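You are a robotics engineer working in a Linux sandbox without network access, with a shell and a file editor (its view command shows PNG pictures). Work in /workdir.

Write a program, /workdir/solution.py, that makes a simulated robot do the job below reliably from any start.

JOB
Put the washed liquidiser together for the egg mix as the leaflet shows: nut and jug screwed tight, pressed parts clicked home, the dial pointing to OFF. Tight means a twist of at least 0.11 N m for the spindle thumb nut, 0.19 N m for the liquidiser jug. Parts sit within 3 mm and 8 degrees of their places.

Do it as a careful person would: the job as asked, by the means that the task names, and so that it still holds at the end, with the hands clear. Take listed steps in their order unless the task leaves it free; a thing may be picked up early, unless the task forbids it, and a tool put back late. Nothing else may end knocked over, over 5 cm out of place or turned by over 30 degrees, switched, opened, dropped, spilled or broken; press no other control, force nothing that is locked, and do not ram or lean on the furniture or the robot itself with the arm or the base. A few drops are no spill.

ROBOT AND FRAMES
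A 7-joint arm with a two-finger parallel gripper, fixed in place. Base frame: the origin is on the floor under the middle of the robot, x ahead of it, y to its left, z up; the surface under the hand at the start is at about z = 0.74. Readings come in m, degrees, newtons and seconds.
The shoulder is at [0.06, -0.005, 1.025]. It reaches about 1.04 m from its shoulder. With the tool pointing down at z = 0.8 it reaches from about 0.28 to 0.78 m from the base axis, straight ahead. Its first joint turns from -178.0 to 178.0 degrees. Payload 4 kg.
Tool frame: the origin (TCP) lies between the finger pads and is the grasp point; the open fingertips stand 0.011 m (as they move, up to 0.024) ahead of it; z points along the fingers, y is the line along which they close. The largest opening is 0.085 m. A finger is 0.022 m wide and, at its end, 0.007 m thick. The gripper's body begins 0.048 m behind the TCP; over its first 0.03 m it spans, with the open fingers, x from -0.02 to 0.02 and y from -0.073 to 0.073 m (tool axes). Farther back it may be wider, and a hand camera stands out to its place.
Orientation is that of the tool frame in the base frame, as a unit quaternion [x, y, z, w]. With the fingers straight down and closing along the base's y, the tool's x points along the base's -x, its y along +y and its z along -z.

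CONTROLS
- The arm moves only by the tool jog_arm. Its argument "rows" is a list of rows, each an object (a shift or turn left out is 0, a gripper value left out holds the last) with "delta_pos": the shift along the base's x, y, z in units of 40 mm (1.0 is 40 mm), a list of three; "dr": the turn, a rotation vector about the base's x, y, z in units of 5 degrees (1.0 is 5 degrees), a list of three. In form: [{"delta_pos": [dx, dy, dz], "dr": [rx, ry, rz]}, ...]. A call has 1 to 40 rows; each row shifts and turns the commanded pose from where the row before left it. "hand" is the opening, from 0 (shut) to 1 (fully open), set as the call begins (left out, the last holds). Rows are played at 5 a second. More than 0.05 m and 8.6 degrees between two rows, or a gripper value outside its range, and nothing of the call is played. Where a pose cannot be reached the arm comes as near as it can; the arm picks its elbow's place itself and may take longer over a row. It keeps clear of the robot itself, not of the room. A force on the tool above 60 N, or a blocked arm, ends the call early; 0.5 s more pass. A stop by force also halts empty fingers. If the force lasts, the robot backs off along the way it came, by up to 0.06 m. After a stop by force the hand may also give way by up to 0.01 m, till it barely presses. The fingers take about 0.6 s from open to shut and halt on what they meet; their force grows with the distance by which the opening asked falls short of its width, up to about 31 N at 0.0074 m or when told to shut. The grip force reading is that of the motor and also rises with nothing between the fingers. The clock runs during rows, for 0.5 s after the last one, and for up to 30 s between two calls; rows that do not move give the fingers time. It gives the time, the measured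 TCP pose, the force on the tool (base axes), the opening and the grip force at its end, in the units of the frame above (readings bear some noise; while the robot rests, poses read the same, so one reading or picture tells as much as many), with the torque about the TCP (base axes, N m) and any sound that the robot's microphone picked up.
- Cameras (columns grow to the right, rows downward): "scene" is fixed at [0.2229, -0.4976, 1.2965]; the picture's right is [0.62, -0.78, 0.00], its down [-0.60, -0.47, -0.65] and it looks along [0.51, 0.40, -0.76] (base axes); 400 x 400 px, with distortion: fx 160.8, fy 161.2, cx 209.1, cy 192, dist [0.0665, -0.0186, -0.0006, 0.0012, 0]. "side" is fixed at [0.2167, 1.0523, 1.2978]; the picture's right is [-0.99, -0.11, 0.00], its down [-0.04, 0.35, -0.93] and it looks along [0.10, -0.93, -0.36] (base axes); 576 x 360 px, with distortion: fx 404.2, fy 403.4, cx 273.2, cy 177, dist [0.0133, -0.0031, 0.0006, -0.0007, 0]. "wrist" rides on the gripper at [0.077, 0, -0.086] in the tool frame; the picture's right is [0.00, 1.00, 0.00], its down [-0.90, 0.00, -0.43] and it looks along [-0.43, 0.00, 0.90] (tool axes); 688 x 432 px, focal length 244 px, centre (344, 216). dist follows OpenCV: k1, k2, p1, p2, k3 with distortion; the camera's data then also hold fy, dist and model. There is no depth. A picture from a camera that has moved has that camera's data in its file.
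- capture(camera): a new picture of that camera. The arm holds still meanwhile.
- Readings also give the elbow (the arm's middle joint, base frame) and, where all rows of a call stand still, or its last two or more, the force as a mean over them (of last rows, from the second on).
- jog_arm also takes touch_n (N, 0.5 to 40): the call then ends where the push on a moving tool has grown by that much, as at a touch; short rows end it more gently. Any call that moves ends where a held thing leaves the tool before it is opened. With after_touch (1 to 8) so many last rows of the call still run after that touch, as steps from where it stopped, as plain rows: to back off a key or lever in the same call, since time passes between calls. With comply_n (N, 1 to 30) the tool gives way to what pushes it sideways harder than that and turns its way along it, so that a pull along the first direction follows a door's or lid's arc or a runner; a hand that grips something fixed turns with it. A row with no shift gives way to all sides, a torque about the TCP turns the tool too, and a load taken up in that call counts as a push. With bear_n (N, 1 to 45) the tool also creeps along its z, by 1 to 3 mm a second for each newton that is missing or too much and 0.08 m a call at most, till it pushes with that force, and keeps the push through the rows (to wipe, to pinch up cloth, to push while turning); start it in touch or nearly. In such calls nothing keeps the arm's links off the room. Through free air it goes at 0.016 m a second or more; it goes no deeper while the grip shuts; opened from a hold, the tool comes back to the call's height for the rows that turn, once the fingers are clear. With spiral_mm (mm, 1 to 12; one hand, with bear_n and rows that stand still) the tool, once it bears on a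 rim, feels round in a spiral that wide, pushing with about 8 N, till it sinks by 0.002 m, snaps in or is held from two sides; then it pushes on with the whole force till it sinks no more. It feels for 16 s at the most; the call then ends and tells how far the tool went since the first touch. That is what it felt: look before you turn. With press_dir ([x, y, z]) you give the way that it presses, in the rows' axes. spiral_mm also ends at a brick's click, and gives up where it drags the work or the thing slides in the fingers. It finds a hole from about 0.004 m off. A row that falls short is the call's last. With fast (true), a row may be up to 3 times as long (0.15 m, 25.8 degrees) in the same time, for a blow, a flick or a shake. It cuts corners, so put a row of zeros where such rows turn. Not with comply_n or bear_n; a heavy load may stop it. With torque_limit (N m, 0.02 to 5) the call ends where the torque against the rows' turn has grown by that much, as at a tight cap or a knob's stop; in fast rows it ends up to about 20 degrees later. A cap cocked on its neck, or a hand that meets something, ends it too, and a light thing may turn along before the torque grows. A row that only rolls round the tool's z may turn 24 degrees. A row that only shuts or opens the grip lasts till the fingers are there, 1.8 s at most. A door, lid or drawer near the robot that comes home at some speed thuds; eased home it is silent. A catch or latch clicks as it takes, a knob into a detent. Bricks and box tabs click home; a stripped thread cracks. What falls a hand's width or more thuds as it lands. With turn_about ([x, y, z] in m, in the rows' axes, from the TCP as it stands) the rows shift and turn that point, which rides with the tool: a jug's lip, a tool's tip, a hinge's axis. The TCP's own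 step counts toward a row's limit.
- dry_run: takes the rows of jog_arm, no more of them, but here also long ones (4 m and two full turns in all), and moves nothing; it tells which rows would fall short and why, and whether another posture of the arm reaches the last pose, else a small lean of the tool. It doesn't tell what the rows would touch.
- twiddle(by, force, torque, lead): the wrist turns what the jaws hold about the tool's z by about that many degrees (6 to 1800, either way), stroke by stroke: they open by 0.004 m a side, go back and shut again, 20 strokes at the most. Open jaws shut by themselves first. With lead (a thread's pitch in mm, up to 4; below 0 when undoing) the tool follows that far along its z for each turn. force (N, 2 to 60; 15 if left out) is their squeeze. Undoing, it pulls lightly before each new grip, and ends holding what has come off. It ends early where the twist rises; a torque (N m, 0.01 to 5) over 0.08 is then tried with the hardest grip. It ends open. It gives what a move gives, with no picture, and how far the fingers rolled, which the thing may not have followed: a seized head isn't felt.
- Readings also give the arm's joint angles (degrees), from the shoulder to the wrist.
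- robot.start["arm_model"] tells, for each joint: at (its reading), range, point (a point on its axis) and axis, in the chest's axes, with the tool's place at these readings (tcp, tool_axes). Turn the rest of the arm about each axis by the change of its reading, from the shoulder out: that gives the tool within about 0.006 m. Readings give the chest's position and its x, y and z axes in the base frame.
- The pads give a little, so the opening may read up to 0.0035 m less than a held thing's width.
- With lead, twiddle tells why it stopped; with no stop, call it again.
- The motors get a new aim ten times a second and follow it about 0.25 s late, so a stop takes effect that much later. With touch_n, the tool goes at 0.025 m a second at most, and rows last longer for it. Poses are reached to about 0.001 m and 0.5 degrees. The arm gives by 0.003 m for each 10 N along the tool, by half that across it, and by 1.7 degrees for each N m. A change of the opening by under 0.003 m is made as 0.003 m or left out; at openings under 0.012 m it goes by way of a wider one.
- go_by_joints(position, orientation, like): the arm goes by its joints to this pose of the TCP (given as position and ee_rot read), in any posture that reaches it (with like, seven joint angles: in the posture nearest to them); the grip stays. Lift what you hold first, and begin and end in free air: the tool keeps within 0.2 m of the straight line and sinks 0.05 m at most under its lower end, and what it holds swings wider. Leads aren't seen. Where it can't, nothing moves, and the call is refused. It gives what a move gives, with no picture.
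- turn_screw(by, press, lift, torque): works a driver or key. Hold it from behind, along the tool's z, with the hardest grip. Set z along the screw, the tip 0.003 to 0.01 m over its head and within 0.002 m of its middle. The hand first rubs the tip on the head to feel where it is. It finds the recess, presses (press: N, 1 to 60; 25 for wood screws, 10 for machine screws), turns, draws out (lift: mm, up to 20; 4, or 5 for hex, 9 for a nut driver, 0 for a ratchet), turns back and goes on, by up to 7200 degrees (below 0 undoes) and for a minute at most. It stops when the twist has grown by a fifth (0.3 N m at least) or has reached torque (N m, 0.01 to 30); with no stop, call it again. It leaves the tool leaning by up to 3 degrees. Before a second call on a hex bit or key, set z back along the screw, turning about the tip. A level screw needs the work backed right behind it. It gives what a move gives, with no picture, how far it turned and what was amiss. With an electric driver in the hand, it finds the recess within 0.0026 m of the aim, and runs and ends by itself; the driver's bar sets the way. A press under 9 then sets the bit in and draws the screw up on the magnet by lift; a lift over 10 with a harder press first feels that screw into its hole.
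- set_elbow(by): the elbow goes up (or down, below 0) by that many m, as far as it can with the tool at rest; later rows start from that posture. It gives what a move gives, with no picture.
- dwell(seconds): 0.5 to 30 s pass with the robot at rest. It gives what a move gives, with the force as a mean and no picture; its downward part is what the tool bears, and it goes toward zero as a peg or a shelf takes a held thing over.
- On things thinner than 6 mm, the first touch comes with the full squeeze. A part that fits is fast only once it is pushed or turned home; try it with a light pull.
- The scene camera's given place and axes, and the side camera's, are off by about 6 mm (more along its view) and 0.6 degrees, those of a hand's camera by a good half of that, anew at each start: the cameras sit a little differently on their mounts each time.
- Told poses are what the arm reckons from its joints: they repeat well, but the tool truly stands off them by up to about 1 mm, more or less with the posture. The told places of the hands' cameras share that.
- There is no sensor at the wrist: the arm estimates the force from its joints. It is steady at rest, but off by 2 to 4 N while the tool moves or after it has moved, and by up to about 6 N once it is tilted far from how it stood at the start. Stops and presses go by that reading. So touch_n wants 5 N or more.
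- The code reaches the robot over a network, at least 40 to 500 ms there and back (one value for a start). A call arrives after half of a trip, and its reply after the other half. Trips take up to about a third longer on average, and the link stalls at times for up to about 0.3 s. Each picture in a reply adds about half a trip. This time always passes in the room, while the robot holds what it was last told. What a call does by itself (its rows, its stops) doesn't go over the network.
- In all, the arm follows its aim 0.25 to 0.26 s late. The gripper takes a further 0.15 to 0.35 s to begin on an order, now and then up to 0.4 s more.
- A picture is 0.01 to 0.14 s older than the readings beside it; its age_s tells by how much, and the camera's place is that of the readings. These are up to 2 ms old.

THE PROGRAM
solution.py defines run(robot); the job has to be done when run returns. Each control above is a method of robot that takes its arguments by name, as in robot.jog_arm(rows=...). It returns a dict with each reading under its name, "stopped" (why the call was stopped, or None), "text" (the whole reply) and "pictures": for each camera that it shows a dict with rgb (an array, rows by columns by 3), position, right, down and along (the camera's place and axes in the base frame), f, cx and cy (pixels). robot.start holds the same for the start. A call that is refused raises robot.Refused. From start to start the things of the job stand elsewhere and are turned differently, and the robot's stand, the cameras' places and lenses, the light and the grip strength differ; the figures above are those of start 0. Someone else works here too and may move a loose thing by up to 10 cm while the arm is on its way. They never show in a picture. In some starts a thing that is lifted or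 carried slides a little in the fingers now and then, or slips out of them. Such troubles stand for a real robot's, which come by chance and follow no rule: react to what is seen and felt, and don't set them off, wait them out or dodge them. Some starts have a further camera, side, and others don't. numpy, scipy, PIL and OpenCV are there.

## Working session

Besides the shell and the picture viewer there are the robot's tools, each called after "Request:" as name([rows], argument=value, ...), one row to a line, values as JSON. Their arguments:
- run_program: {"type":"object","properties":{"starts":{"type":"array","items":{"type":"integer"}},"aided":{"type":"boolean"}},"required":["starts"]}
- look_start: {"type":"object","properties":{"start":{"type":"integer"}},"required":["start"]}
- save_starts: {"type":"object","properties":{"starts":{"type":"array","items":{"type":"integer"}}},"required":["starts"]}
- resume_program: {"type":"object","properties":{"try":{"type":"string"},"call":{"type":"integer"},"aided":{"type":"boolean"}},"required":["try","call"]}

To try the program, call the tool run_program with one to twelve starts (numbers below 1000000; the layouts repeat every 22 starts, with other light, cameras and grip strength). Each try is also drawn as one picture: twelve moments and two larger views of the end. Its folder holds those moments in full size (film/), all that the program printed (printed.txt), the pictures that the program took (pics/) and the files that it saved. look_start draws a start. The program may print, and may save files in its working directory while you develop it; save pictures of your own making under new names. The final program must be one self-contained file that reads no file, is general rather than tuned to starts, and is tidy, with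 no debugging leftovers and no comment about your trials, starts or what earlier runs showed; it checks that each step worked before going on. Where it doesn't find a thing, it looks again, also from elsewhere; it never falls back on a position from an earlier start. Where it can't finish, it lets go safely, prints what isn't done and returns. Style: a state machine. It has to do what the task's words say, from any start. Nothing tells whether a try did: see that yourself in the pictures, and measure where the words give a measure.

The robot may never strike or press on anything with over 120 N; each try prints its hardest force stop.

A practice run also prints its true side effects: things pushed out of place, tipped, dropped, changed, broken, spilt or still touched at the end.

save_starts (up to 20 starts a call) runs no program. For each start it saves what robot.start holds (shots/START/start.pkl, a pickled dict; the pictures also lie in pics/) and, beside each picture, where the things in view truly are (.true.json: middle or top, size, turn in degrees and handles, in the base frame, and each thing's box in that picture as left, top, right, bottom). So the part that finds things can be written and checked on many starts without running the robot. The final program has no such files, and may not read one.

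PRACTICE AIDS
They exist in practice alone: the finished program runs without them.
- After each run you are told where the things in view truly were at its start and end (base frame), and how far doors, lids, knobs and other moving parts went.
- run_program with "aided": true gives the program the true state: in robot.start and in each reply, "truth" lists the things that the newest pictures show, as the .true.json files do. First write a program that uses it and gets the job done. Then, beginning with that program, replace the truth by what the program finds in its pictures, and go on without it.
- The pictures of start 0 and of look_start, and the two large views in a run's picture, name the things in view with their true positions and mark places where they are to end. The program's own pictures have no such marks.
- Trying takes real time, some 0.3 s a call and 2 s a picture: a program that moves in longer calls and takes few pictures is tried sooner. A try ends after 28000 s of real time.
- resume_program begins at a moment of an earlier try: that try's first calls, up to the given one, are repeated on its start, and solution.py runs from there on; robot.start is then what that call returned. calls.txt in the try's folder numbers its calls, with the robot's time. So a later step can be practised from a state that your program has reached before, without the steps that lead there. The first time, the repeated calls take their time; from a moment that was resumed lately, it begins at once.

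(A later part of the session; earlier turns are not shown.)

Request:
run_program(starts=[66,69,71,75,78,81,84,86], aided=true)

```text
start 66: the program ran to its end; ended at 1527 s after 643 calls; force stops 0; side effects: none; picture: runs/048_start66/film.png
truly, at the start (base frame, m): liquidiser base middle [0.651, -0.149, 0.798], turned -95.0 degrees; jug collar middle [0.617, 0.131, 0.765], turned 28.0 degrees; seal ring middle [0.484, 0.112, 0.744], turned 72.0 degrees; frothing disc middle [0.602, 0.017, 0.746], turned -67.0 degrees; egg beater star middle [0.723, 0.135, 0.746], turned 140.0 degrees; drive gear middle [0.661, 0.264, 0.746], turned 70.0 degrees; rubber buffer middle [0.709, 0.326, 0.746], turned 128.0 degrees; rubber buffer middle [0.476, 0.222, 0.746], turned 9.0 degrees; rubber buffer middle [0.507, 0.257, 0.746], turned -62.0 degrees; rubber buffer middle [0.472, 0.307, 0.746], turned -63.0 degrees; spindle thumb nut middle [0.57, 0.238, 0.748], turned -95.0 degrees; liquidiser jug middle [0.722, -0.325, 0.806], turned 7.0 degrees; jug lid middle [0.551, -0.557, 0.754], turned 31.0 degrees; filler stopper middle [0.781, -0.454, 0.752], turned -66.0 degrees; speed dial middle [0.425, -0.32, 0.749], turned 84.0 degrees; pulse button middle [0.476, -0.097, 0.747], turned 73.0 degrees
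truly, at the end (base frame, m): liquidiser base middle [0.651, -0.149, 0.798], turned -95.0 degrees; jug collar middle [0.683, -0.151, 0.863], turned 85.0 degrees; seal ring middle [0.684, -0.152, 0.847], turned 39.0 degrees; liquidiser jug middle [0.681, -0.169, 0.918], turned -95.0 degrees; jug lid middle [0.683, -0.151, 0.99], turned 68.0 degrees; filler stopper middle [0.683, -0.151, 1.007], turned -92.0 degrees; speed dial middle [0.585, -0.124, 0.793], turned -95.0 degrees
The liquidiser is put together.

start 69: the program ran to its end; ended at 1886 s after 712 calls; force stops 0; side effects: none; picture: runs/048_start69/film.png
truly, at the start (base frame, m): liquidiser base middle [0.477, -0.225, 0.798], turned -102.0 degrees; jug collar middle [0.556, 0.191, 0.765], turned 174.0 degrees; seal ring middle [0.663, 0.17, 0.744], turned -97.0 degrees; frothing disc middle [0.394, 0.091, 0.746], turned -81.0 degrees; egg beater star middle [0.721, 0.406, 0.746], turned 91.0 degrees; drive gear middle [0.611, -0.061, 0.746], turned 35.0 degrees; rubber buffer middle [0.389, 0.201, 0.746], turned 135.0 degrees; rubber buffer middle [0.609, 0.258, 0.746], turned 49.0 degrees; rubber buffer middle [0.54, -0.032, 0.746], turned -123.0 degrees; spindle thumb nut middle [0.684, 0.314, 0.748], turned -105.0 degrees; liquidiser jug middle [0.746, -0.275, 0.806], turned 62.0 degrees; jug lid middle [0.542, -0.417, 0.754], turned 111.0 degrees; filler stopper middle [0.616, -0.525, 0.752], turned -75.0 degrees; speed dial middle [0.654, -0.156, 0.749], turned 30.0 degrees; pulse button middle [0.766, -0.092, 0.747], turned -161.0 degrees
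truly, at the end (base frame, m): liquidiser base middle [0.477, -0.225, 0.798], turned -102.0 degrees; jug collar middle [0.507, -0.231, 0.863], turned 77.0 degrees; seal ring middle [0.507, -0.231, 0.847], turned -145.0 degrees; frothing disc middle [0.508, -0.232, 0.857], turned -122.0 degrees; egg beater star middle [0.508, -0.232, 0.87], turned 17.0 degrees; drive gear middle [0.507, -0.231, 0.831], turned 28.0 degrees; spindle thumb nut middle [0.507, -0.231, 0.885], turned -112.0 degrees; liquidiser jug middle [0.504, -0.249, 0.918], turned -101.0 degrees; jug lid middle [0.507, -0.231, 0.99], turned 122.0 degrees; filler stopper middle [0.507, -0.231, 1.007], turned -47.0 degrees; speed dial middle [0.414, -0.192, 0.793], turned -103.0 degrees; pulse button middle [0.404, -0.241, 0.792], turned -176.0 degrees
The liquidiser is put together.

start 71: the program ran to its end; ended at 2282 s after 787 calls; force stops 0; side effects: none; picture: runs/048_start71/film.png
truly, at the start (base frame, m): liquidiser base middle [0.597, -0.141, 0.798], turned -86.0 degrees; jug collar middle [0.565, 0.282, 0.765], turned -49.0 degrees; seal ring middle [0.649, 0.485, 0.744], turned 67.0 degrees; frothing disc middle [0.524, 0.092, 0.746], turned 22.0 degrees; egg beater star middle [0.693, 0.018, 0.746], turned -131.0 degrees; drive gear middle [0.462, -0.023, 0.746], turned -120.0 degrees; rubber buffer middle [0.449, 0.043, 0.746], turned 54.0 degrees; rubber buffer middle [0.335, 0.227, 0.746], turned -79.0 degrees; rubber buffer middle [0.594, 0.083, 0.746], turned 19.0 degrees; rubber buffer middle [0.67, 0.21, 0.746], turned -176.0 degrees; spindle thumb nut middle [0.473, 0.418, 0.748], turned -90.0 degrees; liquidiser jug middle [0.6, -0.337, 0.806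], turned -124.0 degrees; jug lid middle [0.425, -0.505, 0.754], turned 43.0 degrees; filler stopper middle [0.409, -0.017, 0.752], turned 85.0 degrees; speed dial middle [0.439, -0.225, 0.749], turned -106.0 degrees; pulse button middle [0.437, -0.073, 0.747], turned 155.0 degrees
truly, at the end (base frame, m): liquidiser base middle [0.597, -0.141, 0.798], turned -86.0 degrees; jug collar middle [0.623, -0.139, 0.871], turned -93.0 degrees; seal ring middle [0.623, -0.143, 0.855], turned -32.0 degrees; frothing disc middle [0.623, -0.141, 0.865], turned -10.0 degrees; egg beater star middle [0.623, -0.137, 0.877], turned -156.0 degrees; drive gear middle [0.628, -0.139, 0.831], turned -115.0 degrees; rubber buffer middle [0.653, -0.16, 0.832], turned 165.0 degrees; spindle thumb nut middle [0.624, -0.133, 0.891], turned -110.0 degrees; liquidiser jug middle [0.724, 0.119, 0.775], turned 168.0 degrees; jug lid middle [0.425, -0.505, 0.754], turned 43.0 degrees; filler stopper middle [0.409, -0.017, 0.752], turned 85.0 degrees; speed dial middle [0.528, -0.127, 0.793], turned -86.0 degrees; pulse button middle [0.532, -0.176, 0.792], turned 147.0 degrees; leaflet middle [0.867, 0.142, 0.873], turned -88.0 degrees
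Stopped: the liquidiser jug was not found. Not fitted: liquidiser jug, jug lid, filler stopper.

start 75: the program ran to its end; ended at 2362 s after 931 calls; force stops 0; side effects: none; picture: runs/048_start75/film.png
truly, at the start (base frame, m): liquidiser base middle [0.437, -0.549, 0.798], turned -45.0 degrees; jug collar middle [0.738, -0.29, 0.765], turned 123.0 degrees; seal ring middle [0.51, -0.156, 0.744], turned 118.0 degrees; frothing disc middle [0.714, -0.144, 0.746], turned 152.0 degrees; egg beater star middle [0.579, -0.349, 0.746], turned -144.0 degrees; drive gear middle [0.422, -0.223, 0.746], turned 120.0 degrees; rubber buffer middle [0.292, -0.325, 0.746], turned 12.0 degrees; rubber buffer middle [0.311, -0.208, 0.746], turned 149.0 degrees; rubber buffer middle [0.335, -0.36, 0.746], turned 142.0 degrees; rubber buffer middle [0.294, -0.437, 0.746], turned 72.0 degrees; spindle thumb nut middle [0.542, -0.397, 0.748], turned 9.0 degrees; liquidiser jug middle [0.17, -0.74, 0.806], turned -34.0 degrees; jug lid middle [0.022, -0.826, 0.754], turned 156.0 degrees; filler stopper middle [0.388, -0.404, 0.752], turned 161.0 degrees; speed dial middle [0.263, -0.593, 0.749], turned 41.0 degrees; pulse button middle [0.325, -0.512, 0.747], turned -40.0 degrees
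truly, at the end (base frame, m): liquidiser base middle [0.437, -0.549, 0.798], turned -45.0 degrees; jug collar middle [0.459, -0.527, 0.863], turned 136.0 degrees; seal ring middle [0.46, -0.527, 0.847], turned -36.0 degrees; frothing disc middle [0.46, -0.527, 0.857], turned 101.0 degrees; egg beater star middle [0.636, -0.156, 0.747], turned 133.0 degrees; spindle thumb nut middle [0.542, -0.397, 0.748], turned 9.0 degrees; liquidiser jug middle [0.17, -0.74, 0.806], turned -34.0 degrees; jug lid middle [0.022, -0.826, 0.754], turned 156.0 degrees; filler stopper middle [0.388, -0.404, 0.752], turned 161.0 degrees; speed dial middle [0.376, -0.583, 0.793], turned -46.0 degrees; pulse button middle [0.411, -0.619, 0.792], turned -93.0 degrees
Stopped: the egg beater star could not be fitted. Not fitted: egg beater star, spindle thumb nut, liquidiser jug, jug lid, filler stopper.

start 78: the program ran to its end; ended at 2042 s after 799 calls; force stops 0; side effects: none; picture: runs/048_start78/film.png
truly, at the start (base frame, m): liquidiser base middle [0.498, -0.079, 0.798], turned -90.0 degrees; jug collar middle [0.673, 0.093, 0.765], turned 103.0 degrees; seal ring middle [0.308, 0.305, 0.744], turned 24.0 degrees; frothing disc middle [0.381, 0.202, 0.746], turned 130.0 degrees; egg beater star middle [0.617, 0.27, 0.746], turned -75.0 degrees; drive gear middle [0.49, 0.133, 0.746], turned -25.0 degrees; rubber buffer middle [0.736, 0.391, 0.746], turned -62.0 degrees; rubber buffer middle [0.453, 0.041, 0.746], turned -89.0 degrees; rubber buffer middle [0.625, 0.397, 0.746], turned 85.0 degrees; rubber buffer middle [0.555, 0.477, 0.746], turned -178.0 degrees; spindle thumb nut middle [0.703, -0.089, 0.748], turned 129.0 degrees; liquidiser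 jug middle [0.805, -0.195, 0.806], turned 177.0 degrees; jug lid middle [0.655, -0.368, 0.754], turned -118.0 degrees; filler stopper middle [0.637, -0.117, 0.752], turned -34.0 degrees; speed dial middle [0.538, -0.445, 0.749], turned 11.0 degrees; pulse button middle [0.659, -0.263, 0.747], turned -38.0 degrees
truly, at the end (base frame, m): liquidiser base middle [0.498, -0.078, 0.798], turned -90.0 degrees; jug collar middle [0.673, 0.093, 0.765], turned 103.0 degrees; seal ring middle [0.308, 0.305, 0.744], turned 24.0 degrees; frothing disc middle [0.381, 0.202, 0.746], turned 130.0 degrees; egg beater star middle [0.617, 0.27, 0.746], turned -75.0 degrees; drive gear middle [0.533, -0.059, 0.831], turned 129.0 degrees; rubber buffer middle [0.506, -0.101, 0.832], turned 170.0 degrees; rubber buffer middle [0.552, -0.101, 0.832], turned 110.0 degrees; rubber buffer middle [0.505, -0.055, 0.832], turned -28.0 degrees; rubber buffer middle [0.551, -0.055, 0.832], turned 153.0 degrees; spindle thumb nut middle [0.703, -0.089, 0.748], turned 129.0 degrees; liquidiser jug middle [0.805, -0.195, 0.806], turned 177.0 degrees; jug lid middle [0.655, -0.368, 0.754], turned -118.0 degrees; filler stopper middle [0.637, -0.117, 0.752], turned -34.0 degrees; speed dial middle [0.429, -0.06, 0.793], turned -89.0 degrees; pulse button middle [0.43, -0.11, 0.792], turned 100.0 degrees
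Stopped: the drive gear could not be fitted. Not fitted: drive gear, jug collar, seal ring, frothing disc, egg beater star, spindle thumb nut, liquidiser jug, jug lid, filler stopper.

start 81: the program ran to its end; ended at 2897 s after 1150 calls; force stops 0; side effects: none; picture: runs/048_start81/film.png
truly, at the start (base frame, m): liquidiser base middle [0.43, -0.512, 0.798], turned -127.0 degrees; jug collar middle [0.647, -0.427, 0.765], turned 55.0 degrees; seal ring middle [0.726, -0.283, 0.744], turned 88.0 degrees; frothing disc middle [0.48, -0.201, 0.746], turned 144.0 degrees; egg beater star middle [0.396, -0.3, 0.746], turned -49.0 degrees; drive gear middle [0.564, -0.239, 0.746], turned -30.0 degrees; rubber buffer middle [0.522, -0.28, 0.746], turned -150.0 degrees; rubber buffer middle [0.708, -0.182, 0.746], turned -54.0 degrees; spindle thumb nut middle [0.533, -0.455, 0.748], turned 160.0 degrees; liquidiser jug middle [0.33, -0.834, 0.806], turned -164.0 degrees; jug lid middle [0.189, -0.714, 0.754], turned 150.0 degrees; filler stopper middle [0.301, -0.367, 0.752], turned -19.0 degrees; speed dial middle [0.338, -0.583, 0.749], turned -65.0 degrees; pulse button middle [0.484, -0.413, 0.747], turned -38.0 degrees
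truly, at the end (base frame, m): liquidiser base middle [0.43, -0.512, 0.798], turned -127.0 degrees; jug collar middle [0.455, -0.532, 0.863], turned -127.0 degrees; seal ring middle [0.456, -0.532, 0.847], turned 36.0 degrees; frothing disc middle [0.455, -0.532, 0.857], turned -137.0 degrees; egg beater star middle [0.524, -0.262, 0.747], turned 100.0 degrees; drive gear middle [0.455, -0.53, 0.831], turned -39.0 degrees; liquidiser jug middle [0.33, -0.834, 0.806], turned -164.0 degrees; jug lid middle [0.189, -0.714, 0.754], turned 150.0 degrees; filler stopper middle [0.301, -0.367, 0.752], turned -19.0 degrees; speed dial middle [0.387, -0.456, 0.793], turned -127.0 degrees
Stopped: the egg beater star could not be fitted. Not fitted: egg beater star, spindle thumb nut, liquidiser jug, jug lid, filler stopper.

start 84: the program ran to its end; ended at 2221 s after 893 calls; force stops 0; side effects: none; picture: runs/048_start84/film.png
truly, at the start (base frame, m): liquidiser base middle [0.668, -0.045, 0.798], turned -3.0 degrees; jug collar middle [0.674, 0.203, 0.765], turned -23.0 degrees; seal ring middle [0.497, -0.014, 0.744], turned -46.0 degrees; frothing disc middle [0.596, 0.377, 0.746], turned 24.0 degrees; egg beater star middle [0.494, 0.156, 0.746], turned -178.0 degrees; drive gear middle [0.728, 0.354, 0.746], turned -73.0 degrees; rubber buffer middle [0.528, -0.079, 0.746], turned 159.0 degrees; rubber buffer middle [0.647, 0.356, 0.746], turned 112.0 degrees; rubber buffer middle [0.587, 0.305, 0.746], turned -23.0 degrees; spindle thumb nut middle [0.63, 0.308, 0.748], turned 149.0 degrees; liquidiser jug middle [0.761, -0.285, 0.806], turned 165.0 degrees; jug lid middle [0.436, -0.328, 0.754], turned 155.0 degrees; filler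 stopper middle [0.354, -0.079, 0.752], turned -16.0 degrees; speed dial middle [0.378, 0.066, 0.749], turned -92.0 degrees; pulse button middle [0.636, -0.227, 0.747], turned 74.0 degrees
truly, at the end (base frame, m): liquidiser base middle [0.668, -0.045, 0.798], turned -3.0 degrees; jug collar middle [0.671, -0.015, 0.863], turned -3.0 degrees; seal ring middle [0.672, -0.015, 0.847], turned -37.0 degrees; frothing disc middle [0.672, -0.015, 0.857], turned -13.0 degrees; egg beater star middle [0.672, -0.016, 0.87], turned 175.0 degrees; drive gear middle [0.669, -0.014, 0.831], turned -101.0 degrees; rubber buffer middle [0.647, 0.01, 0.832], turned -78.0 degrees; rubber buffer middle [0.693, 0.008, 0.832], turned -52.0 degrees; spindle thumb nut middle [0.671, -0.015, 0.885], turned 163.0 degrees; liquidiser jug middle [0.689, -0.016, 0.918], turned -3.0 degrees; jug lid middle [0.671, -0.015, 0.99], turned -168.0 degrees; filler stopper middle [0.671, -0.015, 1.007], turned -6.0 degrees; speed dial middle [0.646, -0.112, 0.793], turned -2.0 degrees; pulse button middle [0.696, -0.115, 0.792], turned 8.0 degrees
The liquidiser is put together.

start 86: the program ran to its end; ended at 1086 s after 456 calls; force stops 0; side effects: none; picture: runs/048_start86/film.png
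truly, at the start (base frame, m): liquidiser base middle [0.472, 0.004, 0.798], turned -164.0 degrees; jug collar middle [0.65, 0.105, 0.765], turned -86.0 degrees; seal ring middle [0.547, 0.333, 0.744], turned -90.0 degrees; frothing disc middle [0.628, 0.272, 0.746], turned 75.0 degrees; egg beater star middle [0.745, 0.052, 0.746], turned 47.0 degrees; drive gear middle [0.346, 0.255, 0.746], turned -100.0 degrees; rubber buffer middle [0.384, 0.376, 0.746], turned 120.0 degrees; rubber buffer middle [0.349, 0.061, 0.746], turned -176.0 degrees; rubber buffer middle [0.664, 0.401, 0.746], turned -166.0 degrees; rubber buffer middle [0.34, 0.207, 0.746], turned 40.0 degrees; spindle thumb nut middle [0.705, 0.273, 0.748], turned -61.0 degrees; liquidiser jug middle [0.743, -0.245, 0.806], turned -74.0 degrees; jug lid middle [0.472, -0.366, 0.754], turned 104.0 degrees; filler stopper middle [0.597, -0.22, 0.752], turned 83.0 degrees; speed dial middle [0.601, -0.025, 0.749], turned 33.0 degrees; pulse button middle [0.646, -0.089, 0.747], turned -60.0 degrees
truly, at the end (base frame, m): liquidiser base middle [0.472, 0.004, 0.798], turned -164.0 degrees; jug collar middle [0.65, 0.105, 0.765], turned -86.0 degrees; seal ring middle [0.547, 0.333, 0.744], turned -90.0 degrees; frothing disc middle [0.628, 0.272, 0.746], turned 75.0 degrees; egg beater star middle [0.745, 0.052, 0.746], turned 47.0 degrees; drive gear middle [0.346, 0.255, 0.746], turned -100.0 degrees; rubber buffer middle [0.509, -0.042, 0.832], turned 73.0 degrees; rubber buffer middle [0.441, -0.037, 0.853], turned -149.0 degrees; rubber buffer middle [0.497, 0.002, 0.832], turned 173.0 degrees; rubber buffer middle [0.452, -0.01, 0.832], turned 11.0 degrees; spindle thumb nut middle [0.705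, 0.273, 0.748], turned -61.0 degrees; liquidiser jug middle [0.743, -0.245, 0.806], turned -74.0 degrees; jug lid middle [0.472, -0.366, 0.754], turned 104.0 degrees; filler stopper middle [0.597, -0.22, 0.752], turned 83.0 degrees; speed dial middle [0.472, 0.074, 0.793], turned -163.0 degrees; pulse button middle [0.424, 0.06, 0.792], turned -86.0 degrees
Stopped: the rubber buffer was not found. Not fitted: rubber buffer, drive gear, jug collar, seal ring, frothing disc, egg beater star, spindle thumb nut, liquidiser jug, jug lid, filler stopper.
```

```bash
cd /workdir && ls && cat build.sh && python sm.py 048 | head -150
```

```text
build.sh
cl.py
col.py
crops.py
dv.py
e1.py
e10.py
e2.py
e3.py
e4.py
e5.py
e6.py
e7.py
e8.py
e9.py
ed.py
ev.py
exp1.py
fin.py
final_a.py
fit3.npy
fitb.py
geo.py
hough.py
lay.py
lug.py
lying.json
mont.py
off.py
ov.py
pics
pr.sh
runs
shots
side.py
sm.py
solution.py
src
src_040
src_046
start0
sur.py
sv.py
t.py
t2.py
tj.py
tk.py
tk2.out
tk2.py
tl.py
tl2.py
tq.py
trk.py
tv.py
tv2.py
v
v.png
xlib.py
#!/bin/bash
# ./build.sh final | dev [runs/X/stNNNN_state.pkl]
cat src/1_model.py src/2_vision.py src/3_arm.py src/4_job.py > solution.py
if [ "$1" != final ]; then
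  cat src/dev.py >> solution.py
  python - "${@:2}" <<'PY'
import re,sys,base64,zlib
s=open('src/4_job.py').read();s=s[s.index('# ---- states'):]
n=[m for m in re.findall(r'    def (\w+)\(self\):',s) if re.search(r'self\.'+m+r'\b(?!\()',open('src/4_job.py').read())]
with open('solution.py','a') as f:
    f.write(f'STATE_NAMES={n}\n')
    f.write(f'RESUME={[base64.b64encode(zlib.compress(open(a,"rb").read())) for a in sys.argv[1:]]}\n')
PY
fi
python -c "import ast;ast.parse(open('solution.py').read())"
048_start66  @0:SB button@38:latu<LOST54>l<INSP62>atuip(0.8)rc.... buffer@209:lat<PUT223>latuip(0.2)rc.... star@370:latu<LOST389>l<SB397>atuir(1.3)c nut@423:latuin(5.5)gngngnc[2172] stopper@465:lat<PUT479>la. jug@498:latuijgjgjgjrc[358] lid@560:latu<LOST576>latuip(2.2)rc. stopper@641:<BACK641><WITHDRAW642>
     END 15 None real 1627
048_start69  @0:SB button@38:latu<PUT57>l<INSP71>atuip(1.6)rc dial@104:latu<LOST123>l<SB131>l<INSP141>atuip(1.5)rc...... ring@340:latu<LOST359>l<SB367>c<NUDGE_RING378>c. star@413:lat<PUT427>latuir(0.3)c nut@462:latuin(5.9)gngngnc[2172].. jug@514:latu<LOST529>llat<PUT551>latuijgjgjrc[366]. stopper@639:latu<LOST658>l<SB666>l<INSP676>atuip(1.3)rc stopper@710:<BACK710><WITHDRAW711>
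     . 123 jog {'hand': 0.553} t 328.5 [0.4486, -0.1883, 0.9452] heard: thud
     . 529 jog {} t 1396.6 [0.7007, -0.2627, 1.023] stopped in row 4: the held thing left the tool; the commanded pose is now the measured one
     . 658 jog {'hand': 0.576} t 1762.3 [0.5221, -0.2771, 1.0605] heard: thud
     END 15 None real 1924
048_start71  @0:SB....... collar@237:latu<LOST256>latuir(-1.2)c ring@289:lat<PUT303>latu<LOST331>latuir(-0.1)c.. nut@414:latuin(7.0)gngngnc[2198].. jug@466:latu<LOST485>l<SB493>l<SEARCH500><SB500>l<SEARCH507>Sll<SB538>l<SB548>llllatlatll<SEARCH605><SB605>l<SEARCH610>Slatlllll<SEARCH667><SB667>l<SEARCH672>Slllllatll<SEARCH734><SB734>l<SEARCH739>Slllll<BACK785><WITHDRAW786>
     . 256 jog {'hand': 1.0} t 520.0 [0.5738, 0.2315, 0.9461] heard: thud
     . 331 jog {'hand': 0.141} t 687.9 [0.5752, 0.1553, 0.9425] heard: thud
     END 12 the liquidiser jug was not found real 3092
048_start75  @0:SB.... buffer@153:latu<LOST172>l<INSP180>atuip(3.7)rc buffer@215:l<INSP220>atuip(3.5)rc. collar@284:lat<PUT298>latuir(0.4)c ring@331:latu<LOST350>latuir(-0.0)c. star@407:latu<LOST426>l<INSP434>at<PUT453>ll<INSP472>at<PUT491>l<INSP505>at<PUT524>ll<INSP543>at<PUT562>ll<INSP581>at<PUT600>ll<INSP619>at<PUT638>ll<INSP657>at<PUT676>ll<INSP695>at<PUT714>ll<INSP733>at<PUT752>ll<INSP771>at<PUT790>l<INSP804>at<PUT823>l<INSP837>at<PUT856>ll<INSP875>at<PUT894>ll<INSP913>a<BACK929><WITHDRAW930>
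     . 172 jog {'hand': 0.329} t 366.7 [0.3043, -0.3416, 0.9432] heard: thud
     . 350 jog {'hand': 0.141} t 751.1 [0.4939, -0.2775, 0.9423] heard: thud
     . 426 jog {'hand': 0.365} t 902.0 [0.5119, -0.4492, 0.9458] heard: thud
     END 10 the egg beater star could not be fitted real 2080
048_start78  @0:SB button@38:latu<LOST57>l<INSP65>l<SEARCH75><SB75><INSP80>atuip(-0.4)rc dial@112:latllatuip(1.8)rc. buffer@187:latu<LOST203>l<INSP211>at<PUT230>l<INSP244>atuip(-2.3)rc buffer@276:l<INSP281>at<PUT300>l<INSP314>atuip(0.9)rc buffer@347:l<INSP352>atuip(0.7)rc gear@385:latu<LOST404>l<SB412><INSP417>al<SB440><INSP445>al<SB468><INSP473>al<SB496><INSP501>al<SB524><INSP529>al<SB552><INSP557>al<SB580><INSP585>al<SB608><INSP613>al<SB636><INSP641>al<SB664><INSP669>al<SB692><INSP697>al<SB720><INSP725>al<SB748><INSP753>al<SB776><INSP781>a<BACK797><WITHDRAW798>
     . 57 jog {'hand': 0.412} t 160.6 [0.4602, -0.1306, 0.9439] heard: thud
     . 203 go_ {} t 525.8 [0.5004, 0.2244, 0.943] heard: thud stopped: the held thing left the tool; the commanded pose is now the measured one
     END 6 the drive gear could not be fitted real 1645
048_start81  @0:SB.... buffer@152:latu<LOST171>l<SB179>atuip(1.1)rc buffer@208:l<INSP213>at<PUT232>l<INSP246>atuip(1.6)rc. collar@309:lat<PUT323>latu<LOST349>l<SB355>l<SEARCH360><SB360>l<SEARCH365>Slatuir(-0.2)c ring@412:lat<PUT426>latu<LOST454>l<SB462>c disc@473:latu<LOST488>llll<INSP511>at<PUT530>l<INSP544>atuir(-0.3)c star@575:latu<LOST594>l<SB602>l<INSP612>at<PUT631>ll<INSP650>at<PUT669>ll<INSP688>at<PUT707>ll<INSP726>at<PUT745>ll<INSP764>at<PUT783>ll<INSP802>at<PUT821>ll<INSP840>at<PUT859>ll<INSP878>at<PUT897>ll<INSP916>at<PUT935>ll<SEARCH949><SB949>l<SEARCH954>Sl<INSP980>at<PUT999>ll<INSP1018>at<PUT1037>ll<INSP1056>at<PUT1075>ll<INSP1094>at<PUT1113>ll<INSP1132>a<BACK1148><WITHDRAW1149>
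     . 488 jog {} t 1095.5 [0.4797, -0.2019, 0.946] stopped in row 6: the held thing left the tool; the commanded pose is now the measured one
     . 594 jog {'hand': 0.365} t 1351.2 [0.4224, -0.4392, 0.9465] heard: thud
     END 10 the egg beater star could not be fitted real 2668
048_start84  @0:SBSBSBSBSB. dial@170:latlllatuip(1.5)rc. buffer@257:lat<LOST271>l<INSP279>at<PUT298>l<INSP312>atuip(4.3)rc buffer@346:l<INSP351>atuip(0.5)rc buffer@385:l<INSP390>atuip(3.8)rc gear@423:lat<PUT437>latuip(1.1)rc collar@475:latu<LOST494>l<SB500>l<SEARCH505><SB505>l<SEARCH510>Slat<PUT545>latuir(-0.6)c ring@578:latu<LOST597>latuir(-0.4)c. star@654:latu<LOST673>l<SB681>atuir(1.2)c nut@707:latuin(5.6)gngngnc[2172].. jug@759:lat<PUT773>latuijgjgjrc[365].. stopper@891:<BACK891><WITHDRAW892>
     . 271 jog {} t 656.5 [0.6471, 0.3569, 0.7972] stopped in row 3: the held thing left the tool; the commanded pose is now the measured one
     . 597 jog {'hand': 0.141} t 1427.8 [0.5094, -0.0138, 0.9428] heard: thud
     END 15 None real 2295
048_start86  @0:SB.. buffer@94:lat<PUT108>latuip(0.1)rc buffer@145:latu<LOST164>l<INSP172>atuip(3.8)rc buffer@205:l<INSP210>atuip(1.1)rc buffer@243:l<INSP248>atu<LOST272>l<SB280><INSP285>l<SEARCH295><SB295><INSP300>l<SEARCH310>Sl<SEARCH331><SB331><INSP336>l<SEARCH346>Sl<SEARCH367><SB367><INSP372>l<SEARCH382>Sl<SEARCH403><SB403><INSP408>l<SEARCH418>Sl<SEARCH439><SB439><INSP444>l<SEARCH454><BACK454><WITHDRAW455>
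     . 164 jog {'hand': 0.329} t 377.0 [0.4301, 0.2193, 0.9427] heard: thud
     END 5 the rubber buffer was not found real 1126
```

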